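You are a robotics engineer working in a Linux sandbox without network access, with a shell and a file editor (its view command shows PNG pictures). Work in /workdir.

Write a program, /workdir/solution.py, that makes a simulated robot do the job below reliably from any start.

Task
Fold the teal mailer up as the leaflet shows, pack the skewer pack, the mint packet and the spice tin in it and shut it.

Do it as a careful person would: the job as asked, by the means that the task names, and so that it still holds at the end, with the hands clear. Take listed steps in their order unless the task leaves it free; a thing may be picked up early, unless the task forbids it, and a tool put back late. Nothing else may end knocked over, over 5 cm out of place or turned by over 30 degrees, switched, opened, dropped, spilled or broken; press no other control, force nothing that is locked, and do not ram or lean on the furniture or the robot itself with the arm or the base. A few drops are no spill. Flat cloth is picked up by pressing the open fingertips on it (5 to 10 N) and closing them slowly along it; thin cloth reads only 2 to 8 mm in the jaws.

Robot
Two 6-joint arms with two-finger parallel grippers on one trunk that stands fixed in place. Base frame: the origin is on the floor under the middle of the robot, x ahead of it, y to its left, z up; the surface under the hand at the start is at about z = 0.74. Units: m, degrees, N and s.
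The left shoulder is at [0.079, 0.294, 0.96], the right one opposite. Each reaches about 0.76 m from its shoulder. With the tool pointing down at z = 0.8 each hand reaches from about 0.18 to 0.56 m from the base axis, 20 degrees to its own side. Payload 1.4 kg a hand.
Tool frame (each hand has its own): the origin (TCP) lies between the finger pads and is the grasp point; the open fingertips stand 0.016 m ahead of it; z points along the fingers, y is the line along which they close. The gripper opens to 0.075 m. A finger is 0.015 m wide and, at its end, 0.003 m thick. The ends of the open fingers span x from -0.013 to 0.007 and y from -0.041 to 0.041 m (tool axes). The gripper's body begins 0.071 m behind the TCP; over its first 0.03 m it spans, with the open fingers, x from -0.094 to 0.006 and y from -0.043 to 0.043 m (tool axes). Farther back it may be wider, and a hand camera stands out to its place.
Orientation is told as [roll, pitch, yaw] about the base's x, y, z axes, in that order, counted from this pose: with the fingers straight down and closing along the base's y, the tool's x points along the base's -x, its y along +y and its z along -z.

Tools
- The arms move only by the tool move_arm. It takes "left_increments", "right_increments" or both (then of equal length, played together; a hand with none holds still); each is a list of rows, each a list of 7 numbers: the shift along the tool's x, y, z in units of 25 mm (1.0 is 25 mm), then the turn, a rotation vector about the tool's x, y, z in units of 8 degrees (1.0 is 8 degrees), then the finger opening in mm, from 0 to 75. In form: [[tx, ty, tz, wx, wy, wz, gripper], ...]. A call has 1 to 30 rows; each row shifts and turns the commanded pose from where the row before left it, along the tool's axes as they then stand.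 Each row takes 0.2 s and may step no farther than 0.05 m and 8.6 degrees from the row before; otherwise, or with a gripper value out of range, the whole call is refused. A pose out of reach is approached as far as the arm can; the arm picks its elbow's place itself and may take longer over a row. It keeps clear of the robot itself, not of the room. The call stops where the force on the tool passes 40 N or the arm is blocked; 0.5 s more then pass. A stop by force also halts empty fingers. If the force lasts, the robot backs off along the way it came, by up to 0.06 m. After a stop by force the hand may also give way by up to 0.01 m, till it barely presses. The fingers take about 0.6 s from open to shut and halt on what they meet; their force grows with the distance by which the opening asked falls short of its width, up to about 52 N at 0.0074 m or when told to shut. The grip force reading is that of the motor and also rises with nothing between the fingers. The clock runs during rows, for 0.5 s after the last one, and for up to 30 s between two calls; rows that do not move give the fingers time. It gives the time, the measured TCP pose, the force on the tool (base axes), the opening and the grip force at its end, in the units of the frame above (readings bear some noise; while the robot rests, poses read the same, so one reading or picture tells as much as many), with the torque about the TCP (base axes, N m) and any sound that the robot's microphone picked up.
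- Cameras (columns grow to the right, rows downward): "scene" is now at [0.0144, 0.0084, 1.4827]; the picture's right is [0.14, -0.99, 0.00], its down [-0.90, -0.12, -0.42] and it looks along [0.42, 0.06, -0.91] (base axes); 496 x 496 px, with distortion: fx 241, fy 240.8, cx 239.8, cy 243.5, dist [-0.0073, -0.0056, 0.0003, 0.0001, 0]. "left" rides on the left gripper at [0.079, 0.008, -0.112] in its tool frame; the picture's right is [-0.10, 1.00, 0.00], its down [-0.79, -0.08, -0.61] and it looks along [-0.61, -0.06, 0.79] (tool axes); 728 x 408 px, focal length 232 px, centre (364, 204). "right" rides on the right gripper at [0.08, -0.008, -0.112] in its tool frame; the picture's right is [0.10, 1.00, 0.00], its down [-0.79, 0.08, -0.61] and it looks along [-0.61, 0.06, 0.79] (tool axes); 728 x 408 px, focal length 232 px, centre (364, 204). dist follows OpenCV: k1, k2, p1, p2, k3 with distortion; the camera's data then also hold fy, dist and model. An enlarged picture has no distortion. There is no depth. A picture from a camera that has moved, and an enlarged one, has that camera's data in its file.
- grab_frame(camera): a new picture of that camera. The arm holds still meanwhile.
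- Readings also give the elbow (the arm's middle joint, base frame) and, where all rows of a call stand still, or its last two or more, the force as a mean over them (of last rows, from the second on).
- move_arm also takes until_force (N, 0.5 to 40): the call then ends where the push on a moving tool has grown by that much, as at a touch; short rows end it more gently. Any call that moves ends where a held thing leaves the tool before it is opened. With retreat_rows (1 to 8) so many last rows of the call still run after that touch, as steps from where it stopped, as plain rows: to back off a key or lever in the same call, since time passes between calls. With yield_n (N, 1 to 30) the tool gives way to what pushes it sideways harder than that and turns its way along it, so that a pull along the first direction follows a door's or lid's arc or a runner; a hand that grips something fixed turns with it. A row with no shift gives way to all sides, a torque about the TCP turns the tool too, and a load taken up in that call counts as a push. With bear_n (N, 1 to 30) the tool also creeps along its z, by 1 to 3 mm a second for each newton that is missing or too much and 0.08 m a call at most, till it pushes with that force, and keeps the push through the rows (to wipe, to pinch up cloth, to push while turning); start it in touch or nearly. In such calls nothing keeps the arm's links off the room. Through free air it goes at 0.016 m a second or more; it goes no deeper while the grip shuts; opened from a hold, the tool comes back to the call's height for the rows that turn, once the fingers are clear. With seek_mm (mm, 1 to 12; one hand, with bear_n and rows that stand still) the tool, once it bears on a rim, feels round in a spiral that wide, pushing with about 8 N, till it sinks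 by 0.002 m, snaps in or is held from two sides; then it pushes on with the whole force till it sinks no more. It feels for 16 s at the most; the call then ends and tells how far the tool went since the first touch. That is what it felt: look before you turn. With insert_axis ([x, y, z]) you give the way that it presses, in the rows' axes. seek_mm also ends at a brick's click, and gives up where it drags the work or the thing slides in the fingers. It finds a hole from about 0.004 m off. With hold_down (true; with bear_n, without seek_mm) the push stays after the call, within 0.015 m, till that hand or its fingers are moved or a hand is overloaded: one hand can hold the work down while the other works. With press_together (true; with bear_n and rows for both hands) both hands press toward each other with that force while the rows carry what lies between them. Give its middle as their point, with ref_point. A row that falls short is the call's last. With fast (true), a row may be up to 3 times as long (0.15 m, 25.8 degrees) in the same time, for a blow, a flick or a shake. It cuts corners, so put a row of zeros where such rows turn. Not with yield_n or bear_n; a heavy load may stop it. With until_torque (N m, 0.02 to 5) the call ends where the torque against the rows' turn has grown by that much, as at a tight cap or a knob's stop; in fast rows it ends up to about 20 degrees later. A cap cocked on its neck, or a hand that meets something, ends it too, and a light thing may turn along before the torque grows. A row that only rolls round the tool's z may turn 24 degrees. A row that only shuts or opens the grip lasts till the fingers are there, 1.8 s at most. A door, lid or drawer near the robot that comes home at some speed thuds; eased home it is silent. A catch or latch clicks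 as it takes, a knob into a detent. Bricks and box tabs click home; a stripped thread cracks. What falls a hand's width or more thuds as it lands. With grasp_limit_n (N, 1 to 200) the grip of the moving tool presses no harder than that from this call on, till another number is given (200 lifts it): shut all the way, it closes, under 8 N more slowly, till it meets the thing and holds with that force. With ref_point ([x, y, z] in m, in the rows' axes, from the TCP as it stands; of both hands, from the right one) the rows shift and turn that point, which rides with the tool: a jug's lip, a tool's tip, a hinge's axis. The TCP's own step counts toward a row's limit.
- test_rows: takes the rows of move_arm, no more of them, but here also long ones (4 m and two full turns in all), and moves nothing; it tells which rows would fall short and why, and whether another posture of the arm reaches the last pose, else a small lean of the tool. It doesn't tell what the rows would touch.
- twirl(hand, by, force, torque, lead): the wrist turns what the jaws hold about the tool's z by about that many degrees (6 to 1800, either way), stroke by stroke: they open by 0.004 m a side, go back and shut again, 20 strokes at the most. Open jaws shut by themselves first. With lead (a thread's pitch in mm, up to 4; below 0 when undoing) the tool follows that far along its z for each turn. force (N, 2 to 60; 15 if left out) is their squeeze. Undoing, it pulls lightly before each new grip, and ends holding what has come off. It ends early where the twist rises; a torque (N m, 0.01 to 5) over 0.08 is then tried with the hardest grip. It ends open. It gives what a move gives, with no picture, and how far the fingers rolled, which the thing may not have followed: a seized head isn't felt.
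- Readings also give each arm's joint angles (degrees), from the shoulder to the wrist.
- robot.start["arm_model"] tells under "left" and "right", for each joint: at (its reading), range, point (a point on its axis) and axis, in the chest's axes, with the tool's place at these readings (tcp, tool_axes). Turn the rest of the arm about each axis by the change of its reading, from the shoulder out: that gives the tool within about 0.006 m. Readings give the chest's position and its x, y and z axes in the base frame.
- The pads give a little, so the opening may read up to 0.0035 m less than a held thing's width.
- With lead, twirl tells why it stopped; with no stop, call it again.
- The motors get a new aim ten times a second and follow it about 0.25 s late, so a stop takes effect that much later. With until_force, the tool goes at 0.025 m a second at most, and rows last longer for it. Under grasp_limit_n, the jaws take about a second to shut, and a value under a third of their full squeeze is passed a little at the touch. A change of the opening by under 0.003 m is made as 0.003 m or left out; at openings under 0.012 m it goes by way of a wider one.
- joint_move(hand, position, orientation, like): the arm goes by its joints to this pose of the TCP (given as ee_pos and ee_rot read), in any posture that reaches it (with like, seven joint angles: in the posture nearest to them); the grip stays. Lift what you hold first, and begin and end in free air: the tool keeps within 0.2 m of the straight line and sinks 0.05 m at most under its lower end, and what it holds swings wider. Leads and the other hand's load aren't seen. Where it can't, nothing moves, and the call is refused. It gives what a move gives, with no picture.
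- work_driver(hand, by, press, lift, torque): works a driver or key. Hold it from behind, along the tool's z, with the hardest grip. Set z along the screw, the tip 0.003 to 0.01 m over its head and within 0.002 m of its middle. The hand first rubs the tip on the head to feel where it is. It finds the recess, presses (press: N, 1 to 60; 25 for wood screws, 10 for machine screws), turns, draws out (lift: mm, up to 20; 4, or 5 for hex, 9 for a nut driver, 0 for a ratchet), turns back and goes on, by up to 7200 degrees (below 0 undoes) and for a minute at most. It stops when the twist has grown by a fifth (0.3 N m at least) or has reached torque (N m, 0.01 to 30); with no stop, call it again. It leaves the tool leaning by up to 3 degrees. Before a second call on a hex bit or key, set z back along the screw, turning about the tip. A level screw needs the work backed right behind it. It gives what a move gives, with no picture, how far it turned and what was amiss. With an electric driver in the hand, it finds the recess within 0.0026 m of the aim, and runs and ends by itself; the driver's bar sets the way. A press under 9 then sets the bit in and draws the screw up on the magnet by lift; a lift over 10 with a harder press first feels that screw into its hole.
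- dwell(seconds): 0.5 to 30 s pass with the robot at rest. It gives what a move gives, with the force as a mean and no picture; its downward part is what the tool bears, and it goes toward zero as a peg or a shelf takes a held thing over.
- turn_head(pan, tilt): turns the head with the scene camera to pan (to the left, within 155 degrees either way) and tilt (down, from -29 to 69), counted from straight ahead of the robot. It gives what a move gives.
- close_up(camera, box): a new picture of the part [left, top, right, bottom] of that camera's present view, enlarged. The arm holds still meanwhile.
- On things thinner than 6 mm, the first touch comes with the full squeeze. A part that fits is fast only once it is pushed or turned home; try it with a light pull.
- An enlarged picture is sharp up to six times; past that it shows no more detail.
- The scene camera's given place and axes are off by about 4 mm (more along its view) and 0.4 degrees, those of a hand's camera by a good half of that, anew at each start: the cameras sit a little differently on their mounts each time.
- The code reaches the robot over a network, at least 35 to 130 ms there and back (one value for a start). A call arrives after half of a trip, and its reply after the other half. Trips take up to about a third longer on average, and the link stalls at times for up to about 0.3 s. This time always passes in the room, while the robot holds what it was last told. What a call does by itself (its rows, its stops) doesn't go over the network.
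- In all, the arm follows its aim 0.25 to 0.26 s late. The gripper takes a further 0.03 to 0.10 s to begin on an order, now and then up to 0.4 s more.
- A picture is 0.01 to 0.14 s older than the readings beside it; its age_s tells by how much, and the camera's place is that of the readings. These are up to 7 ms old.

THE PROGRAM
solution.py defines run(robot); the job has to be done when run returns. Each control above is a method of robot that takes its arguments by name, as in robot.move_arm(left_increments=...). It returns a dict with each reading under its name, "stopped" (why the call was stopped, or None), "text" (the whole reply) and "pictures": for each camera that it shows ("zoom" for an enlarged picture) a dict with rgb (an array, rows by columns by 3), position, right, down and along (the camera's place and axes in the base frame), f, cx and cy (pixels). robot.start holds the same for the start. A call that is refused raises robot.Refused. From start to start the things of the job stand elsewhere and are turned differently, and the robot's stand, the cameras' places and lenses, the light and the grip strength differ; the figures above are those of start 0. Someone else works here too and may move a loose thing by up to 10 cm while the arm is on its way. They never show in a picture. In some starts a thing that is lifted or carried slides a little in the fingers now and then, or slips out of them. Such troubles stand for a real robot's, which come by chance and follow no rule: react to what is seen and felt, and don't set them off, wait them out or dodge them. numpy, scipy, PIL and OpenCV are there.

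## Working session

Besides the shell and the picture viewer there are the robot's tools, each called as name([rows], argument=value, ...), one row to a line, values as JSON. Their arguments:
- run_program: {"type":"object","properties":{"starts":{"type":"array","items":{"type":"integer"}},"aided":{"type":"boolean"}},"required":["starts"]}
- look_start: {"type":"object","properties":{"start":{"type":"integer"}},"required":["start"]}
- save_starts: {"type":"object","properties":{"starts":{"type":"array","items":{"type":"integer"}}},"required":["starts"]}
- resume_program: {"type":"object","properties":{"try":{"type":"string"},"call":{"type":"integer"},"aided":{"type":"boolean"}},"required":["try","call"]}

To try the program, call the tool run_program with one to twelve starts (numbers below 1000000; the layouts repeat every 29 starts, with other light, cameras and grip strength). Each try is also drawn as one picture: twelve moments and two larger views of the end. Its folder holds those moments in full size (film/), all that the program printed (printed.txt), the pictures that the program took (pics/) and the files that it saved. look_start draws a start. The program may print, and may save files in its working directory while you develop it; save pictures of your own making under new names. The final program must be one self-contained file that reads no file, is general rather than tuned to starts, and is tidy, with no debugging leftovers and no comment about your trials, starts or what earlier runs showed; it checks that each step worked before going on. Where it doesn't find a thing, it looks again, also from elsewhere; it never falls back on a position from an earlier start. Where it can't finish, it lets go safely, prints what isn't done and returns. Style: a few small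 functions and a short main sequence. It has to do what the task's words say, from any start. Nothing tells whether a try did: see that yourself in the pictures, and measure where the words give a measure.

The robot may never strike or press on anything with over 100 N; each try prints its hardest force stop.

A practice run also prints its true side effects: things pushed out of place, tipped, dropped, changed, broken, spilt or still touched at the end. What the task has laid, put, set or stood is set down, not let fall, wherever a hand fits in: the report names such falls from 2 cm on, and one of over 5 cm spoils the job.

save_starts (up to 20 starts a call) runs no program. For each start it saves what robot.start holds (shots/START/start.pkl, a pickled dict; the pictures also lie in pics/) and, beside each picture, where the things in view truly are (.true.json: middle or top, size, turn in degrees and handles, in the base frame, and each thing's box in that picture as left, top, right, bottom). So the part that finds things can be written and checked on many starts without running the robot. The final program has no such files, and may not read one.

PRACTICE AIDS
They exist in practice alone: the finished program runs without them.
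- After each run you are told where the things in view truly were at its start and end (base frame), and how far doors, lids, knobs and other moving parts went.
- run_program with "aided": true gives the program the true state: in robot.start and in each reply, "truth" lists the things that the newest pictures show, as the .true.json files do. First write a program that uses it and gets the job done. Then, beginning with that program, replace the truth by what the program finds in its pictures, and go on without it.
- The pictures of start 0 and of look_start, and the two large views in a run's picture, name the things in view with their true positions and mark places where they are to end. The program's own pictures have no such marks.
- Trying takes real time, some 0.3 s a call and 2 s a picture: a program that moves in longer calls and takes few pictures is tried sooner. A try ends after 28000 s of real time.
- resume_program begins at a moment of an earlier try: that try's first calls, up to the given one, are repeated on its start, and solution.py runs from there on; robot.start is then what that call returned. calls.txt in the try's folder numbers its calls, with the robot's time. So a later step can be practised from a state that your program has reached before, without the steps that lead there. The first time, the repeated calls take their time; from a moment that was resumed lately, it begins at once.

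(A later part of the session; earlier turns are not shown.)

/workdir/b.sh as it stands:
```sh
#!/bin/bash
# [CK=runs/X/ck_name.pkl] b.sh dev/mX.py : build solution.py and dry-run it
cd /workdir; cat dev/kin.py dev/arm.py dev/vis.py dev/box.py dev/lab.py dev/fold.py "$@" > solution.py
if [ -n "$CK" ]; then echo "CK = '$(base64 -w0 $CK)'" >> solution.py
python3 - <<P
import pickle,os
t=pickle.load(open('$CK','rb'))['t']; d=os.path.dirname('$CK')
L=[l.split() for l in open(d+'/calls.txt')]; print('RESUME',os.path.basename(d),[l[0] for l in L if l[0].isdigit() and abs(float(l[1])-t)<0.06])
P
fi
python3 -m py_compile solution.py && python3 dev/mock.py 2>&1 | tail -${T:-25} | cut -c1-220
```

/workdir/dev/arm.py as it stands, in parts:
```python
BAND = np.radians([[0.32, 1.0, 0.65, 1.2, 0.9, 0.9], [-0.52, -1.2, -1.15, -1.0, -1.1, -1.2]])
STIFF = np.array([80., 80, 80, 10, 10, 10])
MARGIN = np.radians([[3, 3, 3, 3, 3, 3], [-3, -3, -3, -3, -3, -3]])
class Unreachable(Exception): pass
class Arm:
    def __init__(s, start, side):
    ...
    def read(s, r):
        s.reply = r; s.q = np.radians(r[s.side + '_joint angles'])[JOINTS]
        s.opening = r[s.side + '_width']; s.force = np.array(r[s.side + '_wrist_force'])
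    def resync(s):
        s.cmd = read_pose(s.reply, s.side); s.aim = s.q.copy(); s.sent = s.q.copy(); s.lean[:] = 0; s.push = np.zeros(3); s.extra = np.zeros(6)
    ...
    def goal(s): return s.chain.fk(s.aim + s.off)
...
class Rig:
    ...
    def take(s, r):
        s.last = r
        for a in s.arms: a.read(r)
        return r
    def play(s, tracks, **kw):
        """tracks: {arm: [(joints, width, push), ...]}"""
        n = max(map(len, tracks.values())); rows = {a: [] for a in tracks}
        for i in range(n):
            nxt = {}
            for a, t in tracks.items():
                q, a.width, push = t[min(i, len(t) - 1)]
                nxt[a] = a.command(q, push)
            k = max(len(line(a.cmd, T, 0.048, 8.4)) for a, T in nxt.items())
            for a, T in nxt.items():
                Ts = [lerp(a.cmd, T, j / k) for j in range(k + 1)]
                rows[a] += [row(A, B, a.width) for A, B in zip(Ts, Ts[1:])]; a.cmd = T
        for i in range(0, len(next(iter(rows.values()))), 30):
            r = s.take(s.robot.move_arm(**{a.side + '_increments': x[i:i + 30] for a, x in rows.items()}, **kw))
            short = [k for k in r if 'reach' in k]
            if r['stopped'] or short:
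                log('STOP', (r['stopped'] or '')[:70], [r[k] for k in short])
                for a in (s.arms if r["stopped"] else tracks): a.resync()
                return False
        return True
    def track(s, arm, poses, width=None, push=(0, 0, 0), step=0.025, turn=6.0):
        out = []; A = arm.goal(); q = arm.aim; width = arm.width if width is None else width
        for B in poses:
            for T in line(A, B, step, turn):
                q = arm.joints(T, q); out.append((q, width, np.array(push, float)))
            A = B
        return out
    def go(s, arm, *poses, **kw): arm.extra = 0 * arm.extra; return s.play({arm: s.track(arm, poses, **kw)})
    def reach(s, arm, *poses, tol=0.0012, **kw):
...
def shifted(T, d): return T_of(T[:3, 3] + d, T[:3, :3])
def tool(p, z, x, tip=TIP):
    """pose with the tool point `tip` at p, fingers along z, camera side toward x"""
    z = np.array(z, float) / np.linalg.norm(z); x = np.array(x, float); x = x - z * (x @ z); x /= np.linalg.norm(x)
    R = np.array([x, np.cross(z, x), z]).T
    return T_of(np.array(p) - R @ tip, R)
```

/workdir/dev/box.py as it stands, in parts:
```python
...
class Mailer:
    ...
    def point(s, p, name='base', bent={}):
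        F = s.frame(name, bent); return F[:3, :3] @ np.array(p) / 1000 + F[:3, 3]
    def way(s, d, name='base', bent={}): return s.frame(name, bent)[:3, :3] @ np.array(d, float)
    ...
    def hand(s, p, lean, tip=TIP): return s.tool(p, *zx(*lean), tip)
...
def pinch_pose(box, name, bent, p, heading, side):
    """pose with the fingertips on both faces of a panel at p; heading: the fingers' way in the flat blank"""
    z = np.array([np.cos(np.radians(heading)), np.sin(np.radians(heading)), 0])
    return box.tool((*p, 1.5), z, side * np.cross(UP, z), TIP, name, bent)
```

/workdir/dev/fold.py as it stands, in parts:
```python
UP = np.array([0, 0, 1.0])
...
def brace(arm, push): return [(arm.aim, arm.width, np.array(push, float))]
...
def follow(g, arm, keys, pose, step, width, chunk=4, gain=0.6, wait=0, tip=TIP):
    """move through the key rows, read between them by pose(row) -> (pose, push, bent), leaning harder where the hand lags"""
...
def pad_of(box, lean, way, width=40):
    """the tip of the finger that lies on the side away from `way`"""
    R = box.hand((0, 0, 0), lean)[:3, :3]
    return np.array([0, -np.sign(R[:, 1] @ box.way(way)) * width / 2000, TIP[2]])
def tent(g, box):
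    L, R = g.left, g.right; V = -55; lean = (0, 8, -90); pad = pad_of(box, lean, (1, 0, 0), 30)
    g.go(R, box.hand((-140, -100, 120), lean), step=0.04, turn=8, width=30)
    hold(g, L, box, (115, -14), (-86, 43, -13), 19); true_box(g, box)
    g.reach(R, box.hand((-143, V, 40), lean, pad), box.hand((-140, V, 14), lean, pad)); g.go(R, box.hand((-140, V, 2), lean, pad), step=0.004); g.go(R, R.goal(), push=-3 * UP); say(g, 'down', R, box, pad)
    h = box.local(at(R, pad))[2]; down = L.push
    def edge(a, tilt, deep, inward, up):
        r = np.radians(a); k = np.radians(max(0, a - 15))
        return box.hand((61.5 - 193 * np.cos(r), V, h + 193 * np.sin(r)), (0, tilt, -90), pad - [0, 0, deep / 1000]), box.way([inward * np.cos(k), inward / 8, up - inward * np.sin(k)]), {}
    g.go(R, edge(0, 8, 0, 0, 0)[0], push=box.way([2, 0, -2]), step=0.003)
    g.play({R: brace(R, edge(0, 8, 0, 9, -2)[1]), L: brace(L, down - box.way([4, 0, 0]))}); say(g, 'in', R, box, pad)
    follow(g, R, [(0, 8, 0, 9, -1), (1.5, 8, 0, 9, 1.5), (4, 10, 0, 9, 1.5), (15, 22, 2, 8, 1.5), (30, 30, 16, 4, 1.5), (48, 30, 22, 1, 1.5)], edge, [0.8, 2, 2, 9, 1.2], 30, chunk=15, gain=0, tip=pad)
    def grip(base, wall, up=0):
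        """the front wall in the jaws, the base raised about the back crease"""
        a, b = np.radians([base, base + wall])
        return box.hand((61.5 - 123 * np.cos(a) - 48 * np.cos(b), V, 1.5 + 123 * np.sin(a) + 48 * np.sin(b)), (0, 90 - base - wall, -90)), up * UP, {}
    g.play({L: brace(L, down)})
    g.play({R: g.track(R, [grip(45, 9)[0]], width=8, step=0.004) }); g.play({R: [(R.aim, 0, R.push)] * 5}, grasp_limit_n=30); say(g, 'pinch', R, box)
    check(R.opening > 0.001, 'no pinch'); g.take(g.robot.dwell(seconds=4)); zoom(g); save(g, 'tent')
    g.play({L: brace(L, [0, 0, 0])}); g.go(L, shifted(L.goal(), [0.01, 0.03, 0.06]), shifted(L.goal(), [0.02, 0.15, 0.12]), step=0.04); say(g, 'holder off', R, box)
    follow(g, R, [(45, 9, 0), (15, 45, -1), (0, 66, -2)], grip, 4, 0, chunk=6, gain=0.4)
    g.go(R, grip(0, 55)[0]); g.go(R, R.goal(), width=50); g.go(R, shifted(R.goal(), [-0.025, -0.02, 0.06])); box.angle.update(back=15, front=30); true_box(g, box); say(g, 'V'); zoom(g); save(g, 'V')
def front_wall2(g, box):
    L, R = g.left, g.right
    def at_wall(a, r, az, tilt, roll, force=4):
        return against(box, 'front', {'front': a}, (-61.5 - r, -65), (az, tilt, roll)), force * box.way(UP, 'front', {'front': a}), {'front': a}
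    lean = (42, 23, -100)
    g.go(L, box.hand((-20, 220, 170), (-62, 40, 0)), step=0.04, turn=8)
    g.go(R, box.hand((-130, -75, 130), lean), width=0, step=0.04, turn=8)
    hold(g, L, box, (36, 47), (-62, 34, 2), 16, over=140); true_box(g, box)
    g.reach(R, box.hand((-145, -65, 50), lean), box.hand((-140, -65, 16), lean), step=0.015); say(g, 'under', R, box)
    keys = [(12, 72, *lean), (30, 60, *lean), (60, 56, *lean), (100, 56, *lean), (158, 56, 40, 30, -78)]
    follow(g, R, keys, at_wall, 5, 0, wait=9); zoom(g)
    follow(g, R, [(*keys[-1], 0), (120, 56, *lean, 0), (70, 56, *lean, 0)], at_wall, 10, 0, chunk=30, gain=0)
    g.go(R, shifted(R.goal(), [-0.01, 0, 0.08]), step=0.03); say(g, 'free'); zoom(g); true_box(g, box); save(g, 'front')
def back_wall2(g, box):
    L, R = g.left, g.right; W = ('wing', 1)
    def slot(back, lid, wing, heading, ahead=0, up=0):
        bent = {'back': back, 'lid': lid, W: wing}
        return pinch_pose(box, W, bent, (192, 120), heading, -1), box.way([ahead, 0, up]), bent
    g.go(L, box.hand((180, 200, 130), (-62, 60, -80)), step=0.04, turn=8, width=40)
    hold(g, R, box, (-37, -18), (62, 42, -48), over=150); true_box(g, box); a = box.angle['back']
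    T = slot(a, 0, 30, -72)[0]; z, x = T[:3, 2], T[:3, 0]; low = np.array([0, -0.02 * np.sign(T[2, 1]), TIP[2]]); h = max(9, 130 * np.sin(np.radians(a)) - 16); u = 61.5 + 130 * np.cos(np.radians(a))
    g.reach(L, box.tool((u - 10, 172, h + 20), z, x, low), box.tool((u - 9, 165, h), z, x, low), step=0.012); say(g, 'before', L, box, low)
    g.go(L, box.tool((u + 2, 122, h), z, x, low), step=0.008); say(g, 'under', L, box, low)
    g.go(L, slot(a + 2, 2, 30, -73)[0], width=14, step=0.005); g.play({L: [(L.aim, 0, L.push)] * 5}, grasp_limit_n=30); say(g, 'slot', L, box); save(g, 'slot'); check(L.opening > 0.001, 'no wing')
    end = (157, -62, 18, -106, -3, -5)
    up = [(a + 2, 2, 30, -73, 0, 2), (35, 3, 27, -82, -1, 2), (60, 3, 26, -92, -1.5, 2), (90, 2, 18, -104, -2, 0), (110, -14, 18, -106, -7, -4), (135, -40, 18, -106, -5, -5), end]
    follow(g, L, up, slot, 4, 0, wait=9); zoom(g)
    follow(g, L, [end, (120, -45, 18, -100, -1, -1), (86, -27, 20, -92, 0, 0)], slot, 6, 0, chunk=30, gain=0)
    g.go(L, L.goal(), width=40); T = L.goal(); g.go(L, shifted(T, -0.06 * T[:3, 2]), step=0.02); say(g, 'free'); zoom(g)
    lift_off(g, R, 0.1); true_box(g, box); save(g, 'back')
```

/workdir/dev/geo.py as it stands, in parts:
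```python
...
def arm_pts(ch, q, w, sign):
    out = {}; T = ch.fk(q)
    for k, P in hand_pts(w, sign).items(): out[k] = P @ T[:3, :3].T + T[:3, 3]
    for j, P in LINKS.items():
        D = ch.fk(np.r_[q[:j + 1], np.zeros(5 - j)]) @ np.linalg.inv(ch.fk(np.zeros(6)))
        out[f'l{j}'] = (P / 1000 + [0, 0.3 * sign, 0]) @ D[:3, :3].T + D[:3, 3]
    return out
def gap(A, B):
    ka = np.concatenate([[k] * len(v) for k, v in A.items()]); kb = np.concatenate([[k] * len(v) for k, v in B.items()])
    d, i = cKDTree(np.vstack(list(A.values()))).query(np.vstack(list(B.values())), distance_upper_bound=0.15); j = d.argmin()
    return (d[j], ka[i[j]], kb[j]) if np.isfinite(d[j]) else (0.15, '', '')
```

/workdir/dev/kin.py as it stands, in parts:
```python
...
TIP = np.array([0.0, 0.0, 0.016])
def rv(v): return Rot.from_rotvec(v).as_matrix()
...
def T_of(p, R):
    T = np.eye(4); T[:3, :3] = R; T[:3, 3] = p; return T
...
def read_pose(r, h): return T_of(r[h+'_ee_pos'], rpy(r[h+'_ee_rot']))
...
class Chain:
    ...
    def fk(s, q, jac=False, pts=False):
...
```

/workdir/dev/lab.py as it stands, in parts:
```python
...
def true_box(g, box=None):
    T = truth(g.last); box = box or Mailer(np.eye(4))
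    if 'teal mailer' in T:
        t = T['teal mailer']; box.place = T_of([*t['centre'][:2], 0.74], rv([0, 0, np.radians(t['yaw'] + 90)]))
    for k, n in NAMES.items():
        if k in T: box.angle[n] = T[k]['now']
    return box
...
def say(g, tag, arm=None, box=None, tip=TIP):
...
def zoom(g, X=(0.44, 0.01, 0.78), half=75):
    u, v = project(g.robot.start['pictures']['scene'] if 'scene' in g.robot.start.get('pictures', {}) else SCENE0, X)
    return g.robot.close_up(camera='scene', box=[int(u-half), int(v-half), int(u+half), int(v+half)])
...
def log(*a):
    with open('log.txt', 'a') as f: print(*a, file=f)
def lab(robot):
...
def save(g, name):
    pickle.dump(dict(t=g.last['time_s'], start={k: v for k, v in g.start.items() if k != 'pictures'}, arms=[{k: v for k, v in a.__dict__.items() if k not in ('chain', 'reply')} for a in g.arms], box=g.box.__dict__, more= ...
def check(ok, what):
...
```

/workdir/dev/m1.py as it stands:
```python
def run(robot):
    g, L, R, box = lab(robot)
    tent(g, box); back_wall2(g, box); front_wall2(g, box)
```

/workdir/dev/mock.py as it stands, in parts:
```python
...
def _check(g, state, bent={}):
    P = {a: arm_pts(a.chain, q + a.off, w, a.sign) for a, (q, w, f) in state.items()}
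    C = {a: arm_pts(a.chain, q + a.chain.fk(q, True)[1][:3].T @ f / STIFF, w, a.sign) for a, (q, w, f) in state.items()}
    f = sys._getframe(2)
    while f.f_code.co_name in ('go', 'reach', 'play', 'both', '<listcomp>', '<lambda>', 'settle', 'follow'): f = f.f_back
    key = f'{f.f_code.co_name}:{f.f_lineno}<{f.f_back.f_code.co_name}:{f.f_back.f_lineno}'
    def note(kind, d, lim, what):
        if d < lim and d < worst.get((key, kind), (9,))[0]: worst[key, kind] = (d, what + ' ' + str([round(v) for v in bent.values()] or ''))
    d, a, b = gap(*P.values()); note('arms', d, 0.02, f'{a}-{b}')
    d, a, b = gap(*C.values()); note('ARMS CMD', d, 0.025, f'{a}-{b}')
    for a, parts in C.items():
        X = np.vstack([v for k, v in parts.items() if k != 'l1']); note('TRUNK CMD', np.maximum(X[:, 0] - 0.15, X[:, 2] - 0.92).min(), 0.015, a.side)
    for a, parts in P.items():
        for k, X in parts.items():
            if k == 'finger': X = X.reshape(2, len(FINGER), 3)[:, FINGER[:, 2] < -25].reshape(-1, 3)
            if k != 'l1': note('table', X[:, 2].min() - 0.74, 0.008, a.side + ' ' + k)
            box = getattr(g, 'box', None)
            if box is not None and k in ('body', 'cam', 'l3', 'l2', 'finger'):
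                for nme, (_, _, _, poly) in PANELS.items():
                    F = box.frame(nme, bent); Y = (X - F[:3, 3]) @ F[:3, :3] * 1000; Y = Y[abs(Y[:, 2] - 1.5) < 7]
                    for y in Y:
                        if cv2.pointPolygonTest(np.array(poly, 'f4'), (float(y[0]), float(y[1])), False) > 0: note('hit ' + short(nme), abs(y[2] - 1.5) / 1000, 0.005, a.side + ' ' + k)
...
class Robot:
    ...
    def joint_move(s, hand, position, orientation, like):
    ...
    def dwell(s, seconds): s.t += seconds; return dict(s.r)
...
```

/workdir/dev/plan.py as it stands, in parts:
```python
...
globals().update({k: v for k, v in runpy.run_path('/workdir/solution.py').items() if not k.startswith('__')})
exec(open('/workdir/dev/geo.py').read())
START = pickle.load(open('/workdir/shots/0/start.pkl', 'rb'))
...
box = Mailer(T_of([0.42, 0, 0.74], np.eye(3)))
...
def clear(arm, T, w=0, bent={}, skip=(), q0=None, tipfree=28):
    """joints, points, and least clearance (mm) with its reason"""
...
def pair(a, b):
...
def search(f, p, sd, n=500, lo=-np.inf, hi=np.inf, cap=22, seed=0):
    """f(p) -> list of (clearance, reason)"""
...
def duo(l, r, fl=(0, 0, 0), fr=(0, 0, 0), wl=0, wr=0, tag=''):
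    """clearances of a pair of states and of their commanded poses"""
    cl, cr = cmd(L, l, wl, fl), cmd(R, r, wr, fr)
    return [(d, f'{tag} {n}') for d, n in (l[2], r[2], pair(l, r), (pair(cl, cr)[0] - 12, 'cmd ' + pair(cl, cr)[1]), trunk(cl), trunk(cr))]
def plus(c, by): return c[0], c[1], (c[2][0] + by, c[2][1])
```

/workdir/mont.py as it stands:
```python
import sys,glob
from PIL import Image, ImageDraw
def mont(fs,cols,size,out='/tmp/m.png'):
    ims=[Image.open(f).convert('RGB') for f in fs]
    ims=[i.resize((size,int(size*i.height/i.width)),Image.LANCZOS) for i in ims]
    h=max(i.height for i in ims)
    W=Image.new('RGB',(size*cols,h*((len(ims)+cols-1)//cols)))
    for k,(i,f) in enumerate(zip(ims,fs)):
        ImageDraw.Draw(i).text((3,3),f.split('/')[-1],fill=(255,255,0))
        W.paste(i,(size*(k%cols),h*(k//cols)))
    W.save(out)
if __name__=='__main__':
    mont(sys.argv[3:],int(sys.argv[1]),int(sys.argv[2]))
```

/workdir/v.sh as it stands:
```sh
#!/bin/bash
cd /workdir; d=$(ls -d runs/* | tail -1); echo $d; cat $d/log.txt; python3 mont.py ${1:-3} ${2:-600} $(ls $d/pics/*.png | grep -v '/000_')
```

```bash
cd /workdir
python3 - <<'E'
import re
s=open('dev/mock.py').read()
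s=s.replace("""    C = {a: arm_pts(a.chain, q + a.chain.fk(q, True)[1][:3].T @ f / STIFF, w, a.sign) for a, (q, w, f) in state.items()}""",
"""    C = {a: arm_pts(a.chain, q + a.chain.fk(q, True)[1][:3].T @ f / STIFF + np.where(a.lean > 0, BAND[0], -BAND[1]) * a.lean, w, a.sign) for a, (q, w, f) in state.items()}""")
s=s.replace("""note('ARMS CMD', d, 0.025, f'{a}-{b}')""","""note('ARMS CMD', d, 0.012, f'{a}-{b}')
    note('FOREARM CMD', forearm(*C.values()), 0.045, '')""")
open('dev/mock.py','w').write(s)
open('dev/geo.py','a').write("""def forearm(A, B): return min(gap({'l2': A['l2']}, B)[0], gap({'l2': B['l2']}, A)[0])
""")
s=open('dev/plan.py').read()
s=s.replace("(pair(cl, cr)[0] - 12, 'cmd ' + pair(cl, cr)[1]),","(pair(cl, cr)[0] + 5, 'cmd ' + pair(cl, cr)[1]), (forearm(cl[1], cr[1]) * 1000 - 45 if cl[1] and cr[1] else -100, 'cmd forearm'),")
open('dev/plan.py','w').write(s)
s=open('dev/arm.py').read()
old=s[s.index("            short = [k for k in r"):s.index("    def track(")]
new='''            short = [k for k in r if 'reach' in k]
            if r['stopped'] or short:
                log('STOP', (r['stopped'] or '')[:70], [r[k] for k in short])
                for a in s.arms: s.relax(a)
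                raise Stopped(r['stopped'] or short)
        return True
    def relax(s, arm):
        """aim the arm at the pose where it is"""
        r = arm.reply; side = arm.side
        try: s.take(s.robot.joint_move(hand=side, position=r[side + '_ee_pos'], orientation=r[side + '_ee_rot'], like=r[side + '_joint angles']))
        except s.robot.Refused as e: log('refused', e)
        arm.resync(); arm.cmd = read_pose(r, side)
'''
s=s.replace(old,new).replace("class Unreachable(Exception): pass","class Unreachable(Exception): pass\nclass Stopped(Exception): pass")
open('dev/arm.py','w').write(s)
E
./b.sh dev/m1.py
```

```text
tent:349<run:393 FOREARM CMD 40  
tent:350<run:393 FOREARM CMD 30  
tent:355<run:393 FOREARM CMD 37  
tent:356<run:393 FOREARM CMD 40  
hold:292<front_wall2:368 hit lid 3 left body 
hold:293<front_wall2:368 hit lid 3 left body 
front_wall2:369<run:393 hit lid 3 left body 
front_wall2:369<run:393 TRUNK CMD 5 right 
front_wall2:371<run:393 hit lid 3 left body [16]
front_wall2:371<run:393 hit front 3 left body [119]
front_wall2:372<run:393 hit lid 3 left body [148]
front_wall2:373<run:393 hit lid 3 left body 
mock ok 136 s
```

```bash
cd /workdir; cat > /tmp/a.py <<'E'
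exec(open('/workdir/dev/plan.py').read())
lean=(0,8,-90); pad=pad_of(box,lean,(1,0,0),30)
for V,dv in ((-55,70),(-70,70),(-70,55),(-80,70)):
    states=[]
    for a,tilt,deep,inw in ((2,8,0,9),(15,22,2,8),(30,30,16,4),(48,30,22,1)):
        r=np.radians(a); k=np.radians(max(0,a-15))
        states.append((clear(R,box.hand((61.5-193*np.cos(r),V,3+193*np.sin(r)),(0,tilt,-90),pad-[0,0,deep/1000]),30,{}),[inw*np.cos(k),inw/8,1.5-inw*np.sin(k)]))
    def f(p):
        l=clear(L,box.hand((p[0],V+dv,4),p[1:4]))
        out=[]
        for r,F in states: out+=[x for x in duo(l,plus(r,50),(-4,0,-17),F,0,30)]
        return out
    print(V,dv,end=' '); search(f,[105,-75,43,0],[15,15,8,20],n=80,lo=[75,-120,10,-100],hi=[120,0,55,100])
E
python3 /tmp/a.py
```

```text
-55 70 [98.0, -90.0, 46.0, -49.0] [(18, ' cmd forearm'), (19, ' cmd forearm'), (20, ' table finger'), (20, ' table finger'), (20, ' table finger')]
-70 70 [109.0, -79.0, 45.0, -51.0] [(21, ' table finger'), (21, ' table finger'), (21, ' table finger'), (21, ' table finger'), (22, ' cmd forearm')]
-70 55 [115.0, -102.0, 50.0, 44.0] [(14, ' cmd forearm'), (15, ' cmd forearm'), (19, ' table finger'), (19, ' table finger'), (19, ' table finger')]
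-80 70 [108.0, -80.0, 45.0, -43.0] [(22, ' table finger'), (22, ' table finger'), (22, ' table finger'), (22, ' table finger'), (22, ' cmd forearm')]
```

```bash
cd /workdir; sed -i 's/L, R = g.left, g.right; V = -55; lean/L, R = g.left, g.right; V = -70; lean/; s/hold(g, L, box, (115, -14), (-86, 43, -13), 19)/hold(g, L, box, (108, 0), (-80, 44, -40), 18)/' dev/fold.py; cat > dev/m1.py <<'E'
def run(robot):
    g, L, R, box = lab(robot)
    tent(g, box); back_wall2(g, box)
E
./b.sh dev/m1.py
```

```text
mock ok 97 s
```

run_program(starts=[0], aided=true)

```text
start 0: the program crashed; ended at 40 s after 24 calls; force stops 0; side effects: kit box back is still touched; picture: runs/042_start0/film.png
truly, at the start (base frame, m): teal mailer middle [0.424, 0.016, 0.741], turned -90.0 degrees; skewer pack middle [0.3, -0.295, 0.748], turned -112.0 degrees; teal mailer inside top [0.428, 0.016, 0.743], turned -90.0 degrees; mint packet middle [0.284, 0.262, 0.748], turned -157.0 degrees; spice tin middle [0.228, 0.411, 0.748], turned -64.0 degrees; teal mailer left front ear middle [0.329, 0.144, 0.741], turned to -0.0 degrees (shut 90.0, open 0.0); teal mailer front wall middle [0.327, 0.017, 0.741], turned to 0.0 degrees (shut 90.0, open 0.0); teal mailer right front ear middle [0.327, -0.111, 0.741], turned to -0.0 degrees (shut 90.0, open 0.0); teal mailer left wall top middle [0.425, 0.194, 0.741], turned to 0.0 degrees (shut 90.0, open 0.0); teal mailer left inner wall middle [0.425, 0.232, 0.741], turned to 0.0 degrees (shut 90.0, open 0.0); teal mailer left outer wall middle [0.425, 0.155, 0.741], turned to 0.0 degrees (shut 90.0, open 0.0); teal mailer right outer wall middle [0.423, -0.123, 0.741], turned to 0.0 degrees (shut 90.0, open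 0.0); teal mailer right wall top middle [0.423, -0.162, 0.741], turned to 0.0 degrees (shut 90.0, open 0.0); teal mailer left back ear middle [0.52, 0.143, 0.741], turned to 0.0 degrees (shut 90.0, open 0.0); teal mailer right inner wall middle [0.422, -0.2, 0.741], turned to 0.0 degrees (shut 90.0, open 0.0); teal mailer right back ear middle [0.519, -0.112, 0.741], turned to 0.0 degrees (shut 90.0, open 0.0)
truly, at the end (base frame, m): teal mailer middle [0.432, 0.008, 0.749], turned -87.0 degrees; skewer pack middle [0.3, -0.295, 0.748], turned -112.0 degrees; teal mailer inside top [0.437, 0.008, 0.75], turned -87.0 degrees; mint packet middle [0.284, 0.262, 0.748], turned -157.0 degrees; spice tin middle [0.228, 0.411, 0.748], turned -64.0 degrees; teal mailer back wall middle [0.529, 0.013, 0.741], turned to 7.4 degrees (shut 90.0, open 0.0); teal mailer lid middle [0.624, 0.018, 0.742], turned to 0.2 degrees (shut 90.0, open 0.0); teal mailer left back ear middle [0.521, 0.141, 0.742], turned to 0.1 degrees (shut 90.0, open 0.0); teal mailer front wall middle [0.337, 0.003, 0.762], turned to -0.1 degrees (shut 90.0, open 0.0); teal mailer left lid wing middle [0.618, 0.137, 0.742], turned to 0.2 degrees (shut 90.0, open 0.0); teal mailer right front ear middle [0.344, -0.124, 0.762], turned to -0.0 degrees (shut 90.0, open 0.0); teal mailer right back ear middle [0.534, -0.114, 0.742], turned to 0.1 degrees (shut 90.0, open 0.0); teal mailer left outer wall middle [0.425, 0.147, 0.75], turned to 1.3 degrees (shut 90.0, open 0.0); teal mailer right lid wing middle [0.631, -0.1, 0.742], turned to 0.1 degrees (shut 90.0, open 0.0); teal mailer right outer wall middle [0.44, -0.131, 0.75], turned to 1.3 degrees (shut 90.0, open 0.0); teal mailer tuck flap middle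 [0.716, 0.023, 0.742], turned to -0.0 degrees (shut 90.0, open 0.0)
truly, parts that move: teal mailer left front ear turns from 90 (shut) to 0 (open) degrees: -0 at the start, -0 to -0 on the way, -0 at the end; teal mailer front wall turns from 90 (shut) to 0 (open) degrees: 0 at the start, -0.1 to 8.7 on the way, -0.1 at the end; teal mailer right front ear turns from 90 (shut) to 0 (open) degrees: -0 at the start, -0 to -0 on the way, -0 at the end; teal mailer left wall top turns from 90 (shut) to 0 (open) degrees: 0 at the start, 0 to 0 on the way, 0 at the end; teal mailer left inner wall turns from 90 (shut) to 0 (open) degrees: 0 at the start, 0 to 0 on the way, 0 at the end; teal mailer left outer wall turns from 90 (shut) to 0 (open) degrees: 0 at the start, 0 to 2.6 on the way, 1.3 at the end; teal mailer right outer wall turns from 90 (shut) to 0 (open) degrees: 0 at the start, 0 to 2 on the way, 1.3 at the end; teal mailer right wall top turns from 90 (shut) to 0 (open) degrees: 0 at the start, 0 to 0 on the way, -0 at the end
Traceback (most recent call last):
  File "solution.py", line 393, in run
    tent(g, box); back_wall2(g, box)
    ~~~~^^^^^^^^
  File "solution.py", line 357, in tent
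    check(R.opening > 0.001, 'no pinch'); g.take(g.robot.dwell(seconds=4)); zoom(g); save(g, 'tent')
    ~~~~~^^^^^^^^^^^^^^^^^^^^^^^^^^^^^^^
  File "solution.py", line 284, in check
    if not ok and not MOCK: log('FAILED', what); raise SystemError(what)
                                                 ^^^^^^^^^^^^^^^^^^^^^^^
SystemError: no pinch
```

```bash
cd /workdir; ./v.sh 3 500
```

```text
runs/042_start0
13 hold x=424 y=16 | p109,2,9 e1,2,4 F-6,3,25 
18 down  | p-139,-70,2 e1,0,0 F0,2,6 
20 in  | p-132,-68,3 e0,2,0 F-13,-6,4 w31.0 
24 go front=4 back=8 tilt=8 | p-128,-69,36 e0,1,0 F-2,6,-2 w31.0 
28 go front=8 back=15 x=427 tilt=15 | p-121,-70,62 e-7,0,-5 F-4,2,-2 w31.0 
31 go back=22 x=429 tilt=22 | p-111,-71,85 e-21,-1,-10 F-9,-1,-4 w30.8 
35 go front=9 back=33 lO=2 x=435 tilt=33 | p-91,-72,116 e-28,-2,-5 F-14,-5,3 w30.8 
36 go back=36 tilt=36 | p-86,-72,122 e-29,-2,-5 F-14,-4,3 w30.8 
40 pinch front=0 back=7 x=432 y=8 yaw=3 tilt=7 | p-58,-68,129 e-4,2,1 F0,3,0 
FAILED no pinchTraceback (most recent call last):
  File "/workdir/mont.py", line 13, in <module>
    mont(sys.argv[3:],int(sys.argv[1]),int(sys.argv[2]))
    ~~~~^^^^^^^^^^^^^^^^^^^^^^^^^^^^^^^^^^^^^^^^^^^^^^^^
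  File "/workdir/mont.py", line 6, in mont
    h=max(i.height for i in ims)
ValueError: max() iterable argument is empty
```

```bash
cd /workdir
cat dev/e12.py; cat runs/036_start0/log.txt; for d in runs/02[5-9]* runs/03[01]*; do echo $d; head -c 700 $d/log.txt; done | grep -A14 -m1 -i 'e12\|trial' | head -30
```

```text
def run(robot):
    g, L, R, box = lab(robot); W = 40; V = -60
    g.go(R, box.tool((-140, -100, 120), [0, .1, -1], [0, -1, 0]), width=W)
    hold(g, L, box, 45, V + 60, [0.0, -0.66, -0.75], [-0.4, 1, 0], 16); true_box(g, box)
    for F, lean, side in ((8, 8, 0.0), (10, 8, 0.0), (6, 8, 0.0), (8, 8, 0.15), (8, 3, 0.0), (8, 14, 0.0), (6, 3, 0.15), (10, 8, 0.15), (8, 8, 0.3)):
        Z = [np.tan(np.radians(lean)), side, -1]; X = [0, -1, 0]
        lo = np.array([0.006, W / 2000, 0.016]); lo[1] *= -np.sign(box.tool((0, 0, 0), Z, X)[0, 1])
        P = lambda s, h: box.tool((-131.5 + s, V, h), Z, X, lo)
        g.go(R, P(-12, 25)); g.reach(R, P(-7, 10)); g.touch(R, lo)
        h = box.local(at(R, lo))[2]
        g.go(R, P(0, h), push=box.way([2, 0, -2]), step=0.003)
        g.play({R: [(R.aim, W, box.way([F, 0, -2]))], L: [(L.aim, 0, box.way([-F * 0.4, 0, -16]))]})
        tr = []; q = R.aim
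        for a in np.arange(2, 15, 2):
            r = np.radians(a); q = R.joints(P(70 - 70 * np.cos(r), h + 70 * np.sin(r)), q); tr.append((q, W, box.way([F, 0, min(a / 2, 2.5)])))
        g.play({R: tr}); say(g, f'{F} {lean} {side} h {h:.1f}', R, box, lo)
        g.play({R: [(R.aim, W, np.zeros(3))], L: [(L.aim, 0, box.way([0, 0, -16]))]})
        g.go(R, P(-20, h + 25)); true_box(g, box)
[15] hold: [0.424, 0.016, 0.741] -90.0 t0  | tip [46.9 22.6  7.1] err [-0.1  0.6  2.1] F [-3.1  3.4 21.2] w 0.0 
[22] down: [0.424, 0.016, 0.741] -90.0 t0  | tip [-137.1  -50.3    2.5] err [2.4 1.7 0.5] F [0.1 1.4 7.4] w 39.8 
[25] in: [0.424, 0.016, 0.742] -90.0 t0  | tip [-130.6  -51.2    3. ] err [0.9 0.9 0.5] F [-13.6  -6.7   3.2] w 40.7 
[28] pry 2.5: [0.43, 0.011, 0.742] -87.0 t0  | tip [-77.5 -49.8  61.3] err [15.   2.2 -4. ] F [-5.7 -5.2 -1.1] w 40.0 
[33] off: [0.43, 0.011, 0.742] -87.0 t0  |  
[42] hold: [0.431, 0.011, 0.742] -87.0 t0  | tip [115.5  26.3   8.7] err [2.6 1.3 3.7] F [-4.6  1.6 21.5] w 0.0 
[46] behind: [0.431, 0.011, 0.742] -87.0 t0  | tip [-137.   -49.9   18.1] err [-1.   0.1  0.1] F [-0.7 -1.   2.6] w 40.0 
STOP stopped in row 3 (right hand): the force on the tool passed its limit  []
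[47] go: [0.431, 0.011, 0.742] -87.0 t0  | tip [-115.6  -52.1    5.3] err [0. 0. 0.] F [1.  2.  1.8] w 40.0 
[49] go: [0.445, 0.013, 0.748] -87.0 t5 front=1 back=4 lid=1 | tip [-98.3 -51.3  26.2] err [ 5.7 -1.3 -2.8] F [-2.4 -0.6 -4.7] w 40.0 
[50] go: [0.445, 0.013, 0.742] -87.0 t0 front=1 | tip [-82.5 -43.7  53.2] err [15.4  6.3  2.8] F [-1.   1.  -4.6] w 40.0 
[52] go: [0.445, 0.013, 0.742] -87.0 t0 front=1 | tip [-79.8 -46.6  73.2] err [9.5 3.4 2.2] F [-1.1  0.2 -4.9] w 40.0 
[53] go: [0.445, 0.013, 0.742] -87.0 t0 front=1 | tip [-72.6 -49.5  92. ] err [5.7 0.5 1.5] F [-2.  -0.1 -4.6] w 40.0 
[54] go: [0.445, 0.013, 0.742] -87.0 t0 front=1 | tip [-61.6 -51.1 111. ] err [ 3.6 -1.1  2.5] F [-7.4 -6.3 -1.6] w 40.0 
[56] go: [0.445, 0.013, 0.742] -87.0 t0 front=1 | tip [-49.  -50.9 129.1] err [ 1.  -0.9  4.1] F [-8.9 -5.4 -1.5] w 40.0 
[57] go: [0.445, 0.013, 0.742] -87.0 t0 front=1 | tip [-44.2 -51.7 133.9] err [-2.4 -1.7  1.4] F [-9.2 -6.9 -1.1] w 40.0 
[58] go: [0.445, 0.013, 0.742] -87.0 t0 front=1 | tip [-43.9 -51.6 133.2] err [-2.1 -1.6  0.7] F [-9.5 -8.1 -1.7] w 40.0 
[60] go: [0.445, 0.013, 0.742] -87.0 t0 front=1 | tip [-42.4 -50.3 134. ] err [-0.6 -0.3  1.5] F [-8.  -6.9 -1.8] w 40.0 
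[61] go: [0.445, 0.013, 0.742] -87.0 t0 front=1 | tip [-91.1 -55.1  65.8] err [ 0.5 -5.1 -0.1] F [ 0.2 -0.1  3.2] w 40.0 
[65] V: [0.445, 0.013, 0.742] -87.0 t0 front=1 |  
[76] hold: [0.447, 0.015, 0.741] -87.0 t0 front=1 | tip [-38.2 -19.2   4.6] err [-1.1 -1.2 -0.4] F [-4.9 -1.8 22.7] w 0.0 
[82] before: [0.447, 0.015, 0.741] -87.0 t0 front=1 | tip [183.7 164.3  10.4] err [ 1.2 -0.7  1.4] F [11.8  2.6 -4.8] w 40.0 
[84] under: [0.449, 0.014, 0.741] -88.0 t0 front=1 | tip [195.5 134.8  10.5] err [ 2.  12.8  1.5] F [-15.1   3.1   7.4] w 40.0 
[87] slot: [0.449, 0.014, 0.741] -88.0 t0 front=1 | tip [188.6 116.9  18.9] err [-2.2  0.7 -3.5] F [-6.8 -1.7  4.5] w 0.0 
[88] go: [0.449, 0.014, 0.741] -88.0 t0 front=1 | tip [180.6 114.2  63.6] err [-0.7 -2.3  9.3] F [11.9  0.1 -4.6] w 0.0 
[90] go: [0.449, 0.014, 0.741] -88.0 t0 front=1 | tip [162.2 115.   87.1] err [-1.8 -1.8  4.3] F [ 9.6 -1.  -4.6] w 0.0 
[91] go: [0.449, 0.014, 0.741] -88.0 t0 front=1 | tip [139.1 112.7 108.6] err [-1.6 -4.3  3.1] F [ 9.8  0.8 -4.7] w 0.0 
[93] go: [0.449, 0.014, 0.741] -88.0 t0 front=1 | tip [111.  115.3 124.1] err [-1.9 -1.9  2.4] F [ 8.6  0.4 -3.3] w 0.0 
[94] go: [0.449, 0.014, 0.741] -88.0 t0 front=1 | tip [ 78.  117.1 124.6] err [-4.3 -0.8 -5.9] F [ 7.   0.5 -4.6] w 0.0 
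[95] go: [0.449, 0.014, 0.741] -88.0 t0 front=1 | tip [ 50.  119.3 127.9] err [-0.6  0.7 -3.8] F [ 6.9 -0.2 -3.9] w 0.0 
[97] go: [0.449, 0.014, 0.741] -88.0 t0 front=1 | tip [  7.6 117.4 106.2] err [-24.   -1.2 -23. ] F [ 6.1  1.5 -4.1] w 0.0 
[98] go: [0.449, 0.014, 0.741] -88.0 t0 front=1 | tip [ -6.7 117.2 102.2] err [-21.5  -1.4 -20.9] F [ 5.3  1.9 -4.3] w 0.0 
[100] go: [0.449, 0.014, 0.741] -88.0 t0 front=1 | tip [-14.9 120.9  89.8] err [-15.9   2.3 -23.6] F [0.9 1.7 3.6] w 0.0 
[101] go: [0.449, 0.014, 0.741] -88.0 t0 front=1 | tip [-14.5 122.2  89.3] err [ -3.9   3.6 -10.9] F [1.7 2.  4.6] w 0.0 
[102] go: [0.449, 0.014, 0.741] -88.0 t0 front=1 | tip [-16.7 122.9  82.1] err [ 0.2  4.2 -6.3] F [0.8 2.1 3.7] w 0.0 
[104] go: [0.449, 0.014, 0.741] -88.0 t0 front=1 | tip [-17.  122.2  81.3] err [-0.1  3.6 -7.1] F [1.8 2.4 4.1] w 0.0 
[105] go: [0.449, 0.014, 0.741] -88.0 t0 front=1 | tip [-18.3 122.   80.6] err [-1.3  3.4 -7.8] F [-1.1  1.8  2.1] w 0.0 
[107] go: [0.449, 0.014, 0.741] -88.0 t0 front=1 | tip [-20.7 119.9  81.8] err [-3.8  1.3 -6.5] F [0.4 1.3 1.8] w 0.0 
[108] go: [0.449, 0.014, 0.741] -88.0 t0 front=1 | tip [-21.  119.7  82. ] err [-4.   1.1 -6.4] F [ 0.7  0.  -0.1] w 0.0 
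[109] go: [0.449, 0.014, 0.741] -88.0 t0 front=1 | tip [-22.1 118.5  81.8] err [-5.1 -0.1 -6.6] F [ 3.3  1.9 -0.7] w 0.0 
[111] go: [0.449, 0.014, 0.741] -88.0 t0 front=1 | tip [-22.  118.5  81.8] err [-5.1 -0.1 -6.6] F [ 2.9  0.9 -0.1] w 0.0 
[114] go: [0.449, 0.014, 0.741] -88.0 t0 front=1 | tip [ 86.1 117.9 122.3] err [-3.1 -0.4 -5.9] F [-8.  -1.2  3.9] w 0.0 
[116] free: [0.449, 0.014, 0.741] -88.0 t0 front=1 |  
[132] hold: [0.45, 0.014, 0.741] -88.0 t0 front=1 | tip [34.7 50.3  7.1] err [-1.3  3.3  2.1] F [-1.8  1.  23. ] w 0.0 
[135] under: [0.45, 0.014, 0.741] -88.0 t0 front=1 | tip [-139.9  -65.3   15.4] err [ 0.1 -0.3 -0.6] F [-1.3  1.   4.1] w 0.0 
[136] go: [0.45, 0.014, 0.741] -88.0 t0 front=1 | tip [-93.7 -49.6  46.8] err [22.7 15.4 20.5] F [-2.  -0.3 -5.3] w 0.0 
[138] go: [0.45, 0.014, 0.741] -88.0 t0 front=1 | tip [-93.  -61.7  47.2] err [13.1  3.3  8.3] F [-1.4  0.3 -4.8] w 0.0 
[139] go: [0.45, 0.014, 0.741] -88.0 t0 front=1 | tip [-88.2 -65.7  50.2] err [ 4.6 -0.7  1.6] F [-0.8  0.3 -5.4] w 0.0 
[140] go: [0.45, 0.014, 0.741] -88.0 t0 front=1 | tip [-76.4 -66.6  55.4] err [ 0.6 -1.6 -0.5] F [-7.2 -3.9  1.6] w 0.0 
[142] go: [0.45, 0.014, 0.741] -88.0 t0 front=1 | tip [-63.7 -67.3  53.2] err [-4.6 -2.3 -4.7] F [-6.2 -4.4  0.1] w 0.0 
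[143] go: [0.45, 0.014, 0.741] -88.0 t0 front=1 | tip [-43.6 -65.5  47.8] err [-4.2 -0.5 -5.5] F [-5.  -3.6  3.2] w 0.0 
[144] go: [0.45, 0.014, 0.741] -88.0 t0 front=1 | tip [-33.4 -67.9  32.6] err [-11.   -2.9  -9.2] F [-4.2 -3.   2.8] w 0.0 
[146] go: [0.45, 0.014, 0.741] -88.0 t0 front=1 | tip [-26.8 -70.7  11.9] err [-15.8  -5.7 -14. ] F [-5.5 -3.6  1.8] w 0.0 
[147] go: [0.45, 0.014, 0.741] -88.0 t0 front=1 | tip [-19.9 -65.6  16.3] err [-9.  -0.6 -9.5] F [-4.7 -2.2  1.1] w 0.0 
[149] go: [0.45, 0.014, 0.741] -88.0 t0 front=1 | tip [-16.  -65.1  18.2] err [-5.  -0.1 -7.6] F [-3.3 -1.9  0.3] w 0.0 
[150] go: [0.45, 0.014, 0.741] -88.0 t0 front=1 | tip [-10.3 -62.5  23.1] err [ 0.6  2.5 -2.8] F [-2.1 -0.4 -1. ] w 0.0 
[151] go: [0.45, 0.014, 0.741] -88.0 t0 front=1 | tip [ -9.8 -62.5  23.3] err [ 1.1  2.5 -2.5] F [ 1.   2.6 -2.7] w 0.0 
[153] go: [0.45, 0.013, 0.741] -88.0 t0 front=1 | tip [ -9.3 -64.1  23.4] err [ 1.6  0.9 -2.5] F [ 1.9  2.1 -3. ] w 0.0 
[154] go: [0.45, 0.013, 0.741] -88.0 t0 front=1 | tip [ -9.3 -64.1  23.9] err [ 1.6  0.9 -2. ] F [ 4.4  4.1 -4.5] w 0.0 
[155] go: [0.45, 0.013, 0.741] -88.0 t0 front=1 | tip [ -8.6 -64.1  24.8] err [ 2.3  0.9 -1.1] F [ 5.9  4.7 -4.5] w 0.0 
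[158] go: [0.45, 0.013, 0.741] -88.0 t0 front=1 | tip [-85.2 -65.9  50.8] err [ 3.  -0.9 -0.6] F [ 5.5  3.1 -2.7] w 0.0 
[159] free: [0.45, 0.013, 0.741] -88.0 t0 front=1 |  
```

```bash
cd /workdir
cat > /tmp/a.py <<'E'
exec(open('/workdir/dev/plan.py').read())
box.angle['back']=10
for side in (1,-1):
  for v in (-40,-75):
    for psi in (0,15,30,45):
        out=[]; q=None
        for th in (35,50,70,90,110,130,140,150,155):
            c=clear(R,pinch_pose(box,'front',{'front':th},(-131.5+22,v),psi,side),3,{'front':th},skip=('front',('front ear',-1)),q0=q); q=c[0] if c[0] is not None else q
            out.append(f'{c[2][0]:.0f}{c[2][1].replace(" ","")[:8]}')
        print(side,v,psi,' '.join(out))
E
python3 /tmp/a.py
```

```text
1 -40 0 -38trunkl2 -35leaned -27leaned -7leaned 18leaned -19leaned -54leaned -100reach -100reach
1 -40 15 -37trunkl2 -3leaned -1leaned 11leaned 30leaned 12leaned -22leaned -55leaned -100reach
1 -40 30 -32trunkl2 5trunkl2 19leaned 24leaned 30leaned 18tablebod 8tablebod -21leaned -35leaned
1 -40 45 -10tablebod -6tablebod 14tablebod 29leaned 14tablebod -6tablebod -15tablebod -21tablebod -23tablebod
1 -75 0 -35trunkl2 -20leaned -10leaned 9leaned 30leaned -14leaned -51leaned -100reach -100reach
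1 -75 15 -40trunkl2 10trunkl2 17leaned 30leaned 30leaned 14leaned -22leaned -56leaned -100reach
1 -75 30 -26trunkl2 2trunkl2 30leaned 30leaned 30leaned 18tablebod 6leaned -24leaned -39leaned
1 -75 45 -11tablebod -6tablebod 14tablebod 30leaned 14tablebod -6tablebod -15tablebod -20tablebod -22tablebod
-1 -40 0 -21trunkbod 19trunkbod 30leaned 30leaned 23stretche -43leaned -100reach -100reach -100reach
-1 -40 15 -26trunkbod 16trunkbod 30leaned 30leaned 30leaned -11leaned -46leaned -100reach -100reach
-1 -40 30 -39trunkl2 14trunkl2 30leaned 30leaned 30leaned 19leaned -14leaned -45leaned -59leaned
-1 -40 45 -37trunkl2 -4trunkl2 30leaned 30leaned 30leaned 30leaned 18leaned -9leaned -22leaned
-1 -75 0 -21trunkbod 19trunkbod 30leaned 30leaned 30leaned -34leaned -100reach -100reach -100reach
-1 -75 15 -26trunkbod 16trunkbod 30leaned 30leaned 30leaned -7leaned -43leaned -100reach -100reach
-1 -75 30 -41trunkl2 13trunkl2 30leaned 30leaned 30leaned 19leaned -15leaned -47leaned -62leaned
-1 -75 45 -33trunkl2 -4trunkl2 30leaned 30leaned 30leaned 30leaned 13leaned -15leaned -28leaned
```

```bash
cd /workdir; cat > /tmp/a.py <<'E'
exec(open('/workdir/dev/plan.py').read())
box.angle['back']=10
for x,y,yaw in ((.42,0,0),(.42,-.05,0),(.42,0,-10),(.40,0,0),(.44,0,0)):
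  box.place=T_of([x,y,.74],rv([0,0,np.radians(yaw)]))
  for v in (-50,):
    for psi in (45,52,60):
        out=[]; q=None
        for th in (50,60,70,90,140,150,155):
            c=clear(R,pinch_pose(box,'front',{'front':th},(-131.5+25,v),psi,-1),3,{'front':th},skip=('front',('front ear',-1)),q0=q); q=c[0] if c[0] is not None else q
            out.append(f'{c[2][0]:.0f}{c[2][1].replace(" ","")[:8]}')
        print(x,y,yaw,v,psi,' '.join(out),np.degrees(q))
E
python3 /tmp/a.py
```

```text
0.42 0 0 -50 45 -4trunkl2 25trunkl2 30leaned 30leaned 18leaned -9leaned -22leaned [ 16.4  80.   45.9  85.   28.  -54.3]
0.42 0 0 -50 52 -8trunkl2 21trunkl2 30leaned 30leaned 7tablecam 4tablecam -5leaned [ 15.1  81.   47.2  85.   23.4 -55.7]
0.42 0 0 -50 60 -4trunkl2 10tablecam 12tablecam 14tablecam -7tablecam -10tablecam -9tablecam [ 13.7  82.1  49.2  85.   17.9 -58.1]
0.42 -0.05 0 -50 45 -4trunkl2 26trunkl2 30leaned 30leaned 10leaned -18leaned -31leaned [ 10.6  75.5  54.1  85.   32.2 -60.3]
0.42 -0.05 0 -50 52 -4trunkl2 26trunkl2 30leaned 30leaned 10tablecam -5leaned -17leaned [  9.1  76.6  55.5  85.   27.5 -61.5]
0.42 -0.05 0 -50 60 -3trunkl2 10tablecam 12tablecam 14tablecam -7tablecam -5tablecam -5tablecam [  7.4  77.8  57.5  85.   22.  -63.6]
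0.42 0 -10 -50 45 -13trunkl2 14trunkl2 30leaned 30leaned 20tablecam 2rWl3 -4rWl3 [ 15.9  81.   48.2  85.   23.2 -53.4]
0.42 0 -10 -50 52 -22trunkl2 7trunkl2 30leaned 30leaned 7tablecam -1tablecam -7tablebod [ 14.7  81.8  50.4  84.6  18.3 -55.8]
0.42 0 -10 -50 60 -23trunkl2 -2trunkl2 12tablecam 14tablecam -7tablecam -12tablecam -14tablecam [ 13.3  72.5  70.8  58.4  12.9 -41.6]
0.4 0 0 -50 45 -12trunkl2 16trunkl2 30leaned 30leaned 20tablecam 0leaned -12leaned [ 17.3  78.1  51.2  85.   28.  -56.9]
0.4 0 0 -50 52 -18trunkl2 11trunkl2 30leaned 30leaned 7tablecam 3tablecam -1rWl3 [ 15.9  79.1  52.8  85.   23.3 -58.7]
0.4 0 0 -50 60 -19trunkl2 7trunkl2 12tablecam 14tablecam -7tablecam -11tablecam -11tablecam [ 14.5  80.2  55.   85.   17.6 -61.6]
0.44 0 0 -50 45 9trunkl2 30leaned 30leaned 30leaned 8leaned -19leaned -31leaned [ 15.4  82.2  40.1  85.   27.8 -51.7]
0.44 0 0 -50 52 8trunkl2 29tablecam 30leaned 30leaned 8tablecam -3leaned -14leaned [ 14.3  83.2  41.2  85.   23.3 -52.7]
0.44 0 0 -50 60 7tablecam 10tablecam 12tablecam 14tablecam -7tablecam -8tablecam -8tablecam [ 13.   84.4  42.9  85.   17.9 -54.6]
```

```bash
cd /workdir; python3 - <<'E'
s=open('dev/fold.py').read()
i=s.index("    follow(g, R, [(0, 8, 0, 9, -1)"); j=s.index("def front_wall2")
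s=s[:i]+'''    follow(g, R, [(0, 8, 0, 9, -1), (1.5, 8, 0, 9, 1.5), (4, 10, 0, 9, 2), (15, 14, 0, 9, 3), (30, 20, 0, 9, 3), (50, 24, 0, 8, 4)], edge, [0.8, 2, 2, 9, 1.2], 30, chunk=30, gain=0, tip=pad)
    g.take(g.robot.dwell(seconds=6)); say(g, 'top', R, box, pad)
    g.play({L: brace(L, down)})
    follow(g, R, [(50, 24, 0, 3, 0), (20, 14, 0, 0, 0)], edge, [4, 4, 2, 9, 1.2], 30, chunk=30, gain=0, tip=pad)
    g.go(R, shifted(R.goal(), box.way([-0.02, 0, 0.0])), shifted(R.goal(), box.way([-0.02, -0.02, 0.03]))); box.angle.update(back=12); true_box(g, box); say(g, 'V'); save(g, 'V')
def front_wall3(g, box):
    L, R = g.left, g.right; V = -50; rise = np.radians(box.angle['back'])
    def grip(wall, down=5): return pinch_pose(box, 'front', {'front': wall}, (-107, V), 47, -1), -down * UP, {'front': wall}
    T = grip(62)[0]; low = np.array([0, -0.0375 * np.sign(T[2, 1]), TIP[2]]); edge = 61.5 - 193 * np.cos(rise)
    under = lambda ahead, h: tool(box.point((edge + ahead, V, h)), T[:3, 2], T[:3, 0], low)
    g.go(R, under(-12, 70), width=75, step=0.04, turn=8); g.reach(R, under(-4, 193 * np.sin(rise) - 12), under(0, 9), step=0.012); say(g, 'before', R, box, low)
    g.go(R, under(22, 9), step=0.006); say(g, 'under', R, box, low); zoom(g)
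    track = g.track(R, [T], step=0.005)
    g.play({R: [(q, w, p) for (q, _, p), w in zip(track, np.linspace(75, 0, len(track) + 1)[1:])] + [(track[-1][0], 0, -3 * UP)] * 3}); say(g, 'pinch', R, box); zoom(g)
    check(R.opening > 0.001, 'no pinch')
    g.play({L: brace(L, [0, 0, 0])}); g.go(L, shifted(L.goal(), [0.0, 0.03, 0.06]), shifted(L.goal(), [-0.03, 0.2, 0.12]), step=0.04); say(g, 'holder off', R, box)
    follow(g, R, [(62, 3), (100, 6), (150, 6)], grip, 5, 0, chunk=6, gain=0); zoom(g)
    g.take(g.robot.dwell(seconds=9)); say(g, 'held', R, box)
    follow(g, R, [(150, 6), (84, 3)], grip, 6, 0, chunk=30, gain=0)
    g.go(R, R.goal(), width=40); g.go(R, shifted(R.goal(), -0.06 * R.goal()[:3, 2])); box.angle.update(front=80); true_box(g, box); say(g, 'free'); zoom(g); save(g, 'front')
'''+s[s.index("def back_wall2"):]
open('dev/fold.py','w').write(s)
E
cat > dev/m1.py <<'E'
def run(robot):
    g, L, R, box = lab(robot)
    tent(g, box); front_wall3(g, box)
E
./b.sh dev/m1.py
```

```text
follow:329<front_wall3:366 leaned 8 right[ 18.  81.  42.  85.  26. -58.]
front_wall3:366<run:389 hit front 0 right finger [132]
follow:329<front_wall3:368 leaned 5 right[ 18.  79.  44.  85.  27. -62.]
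front_wall3:368<run:389 hit front 0 right finger [122]
mock ok 72 s
```

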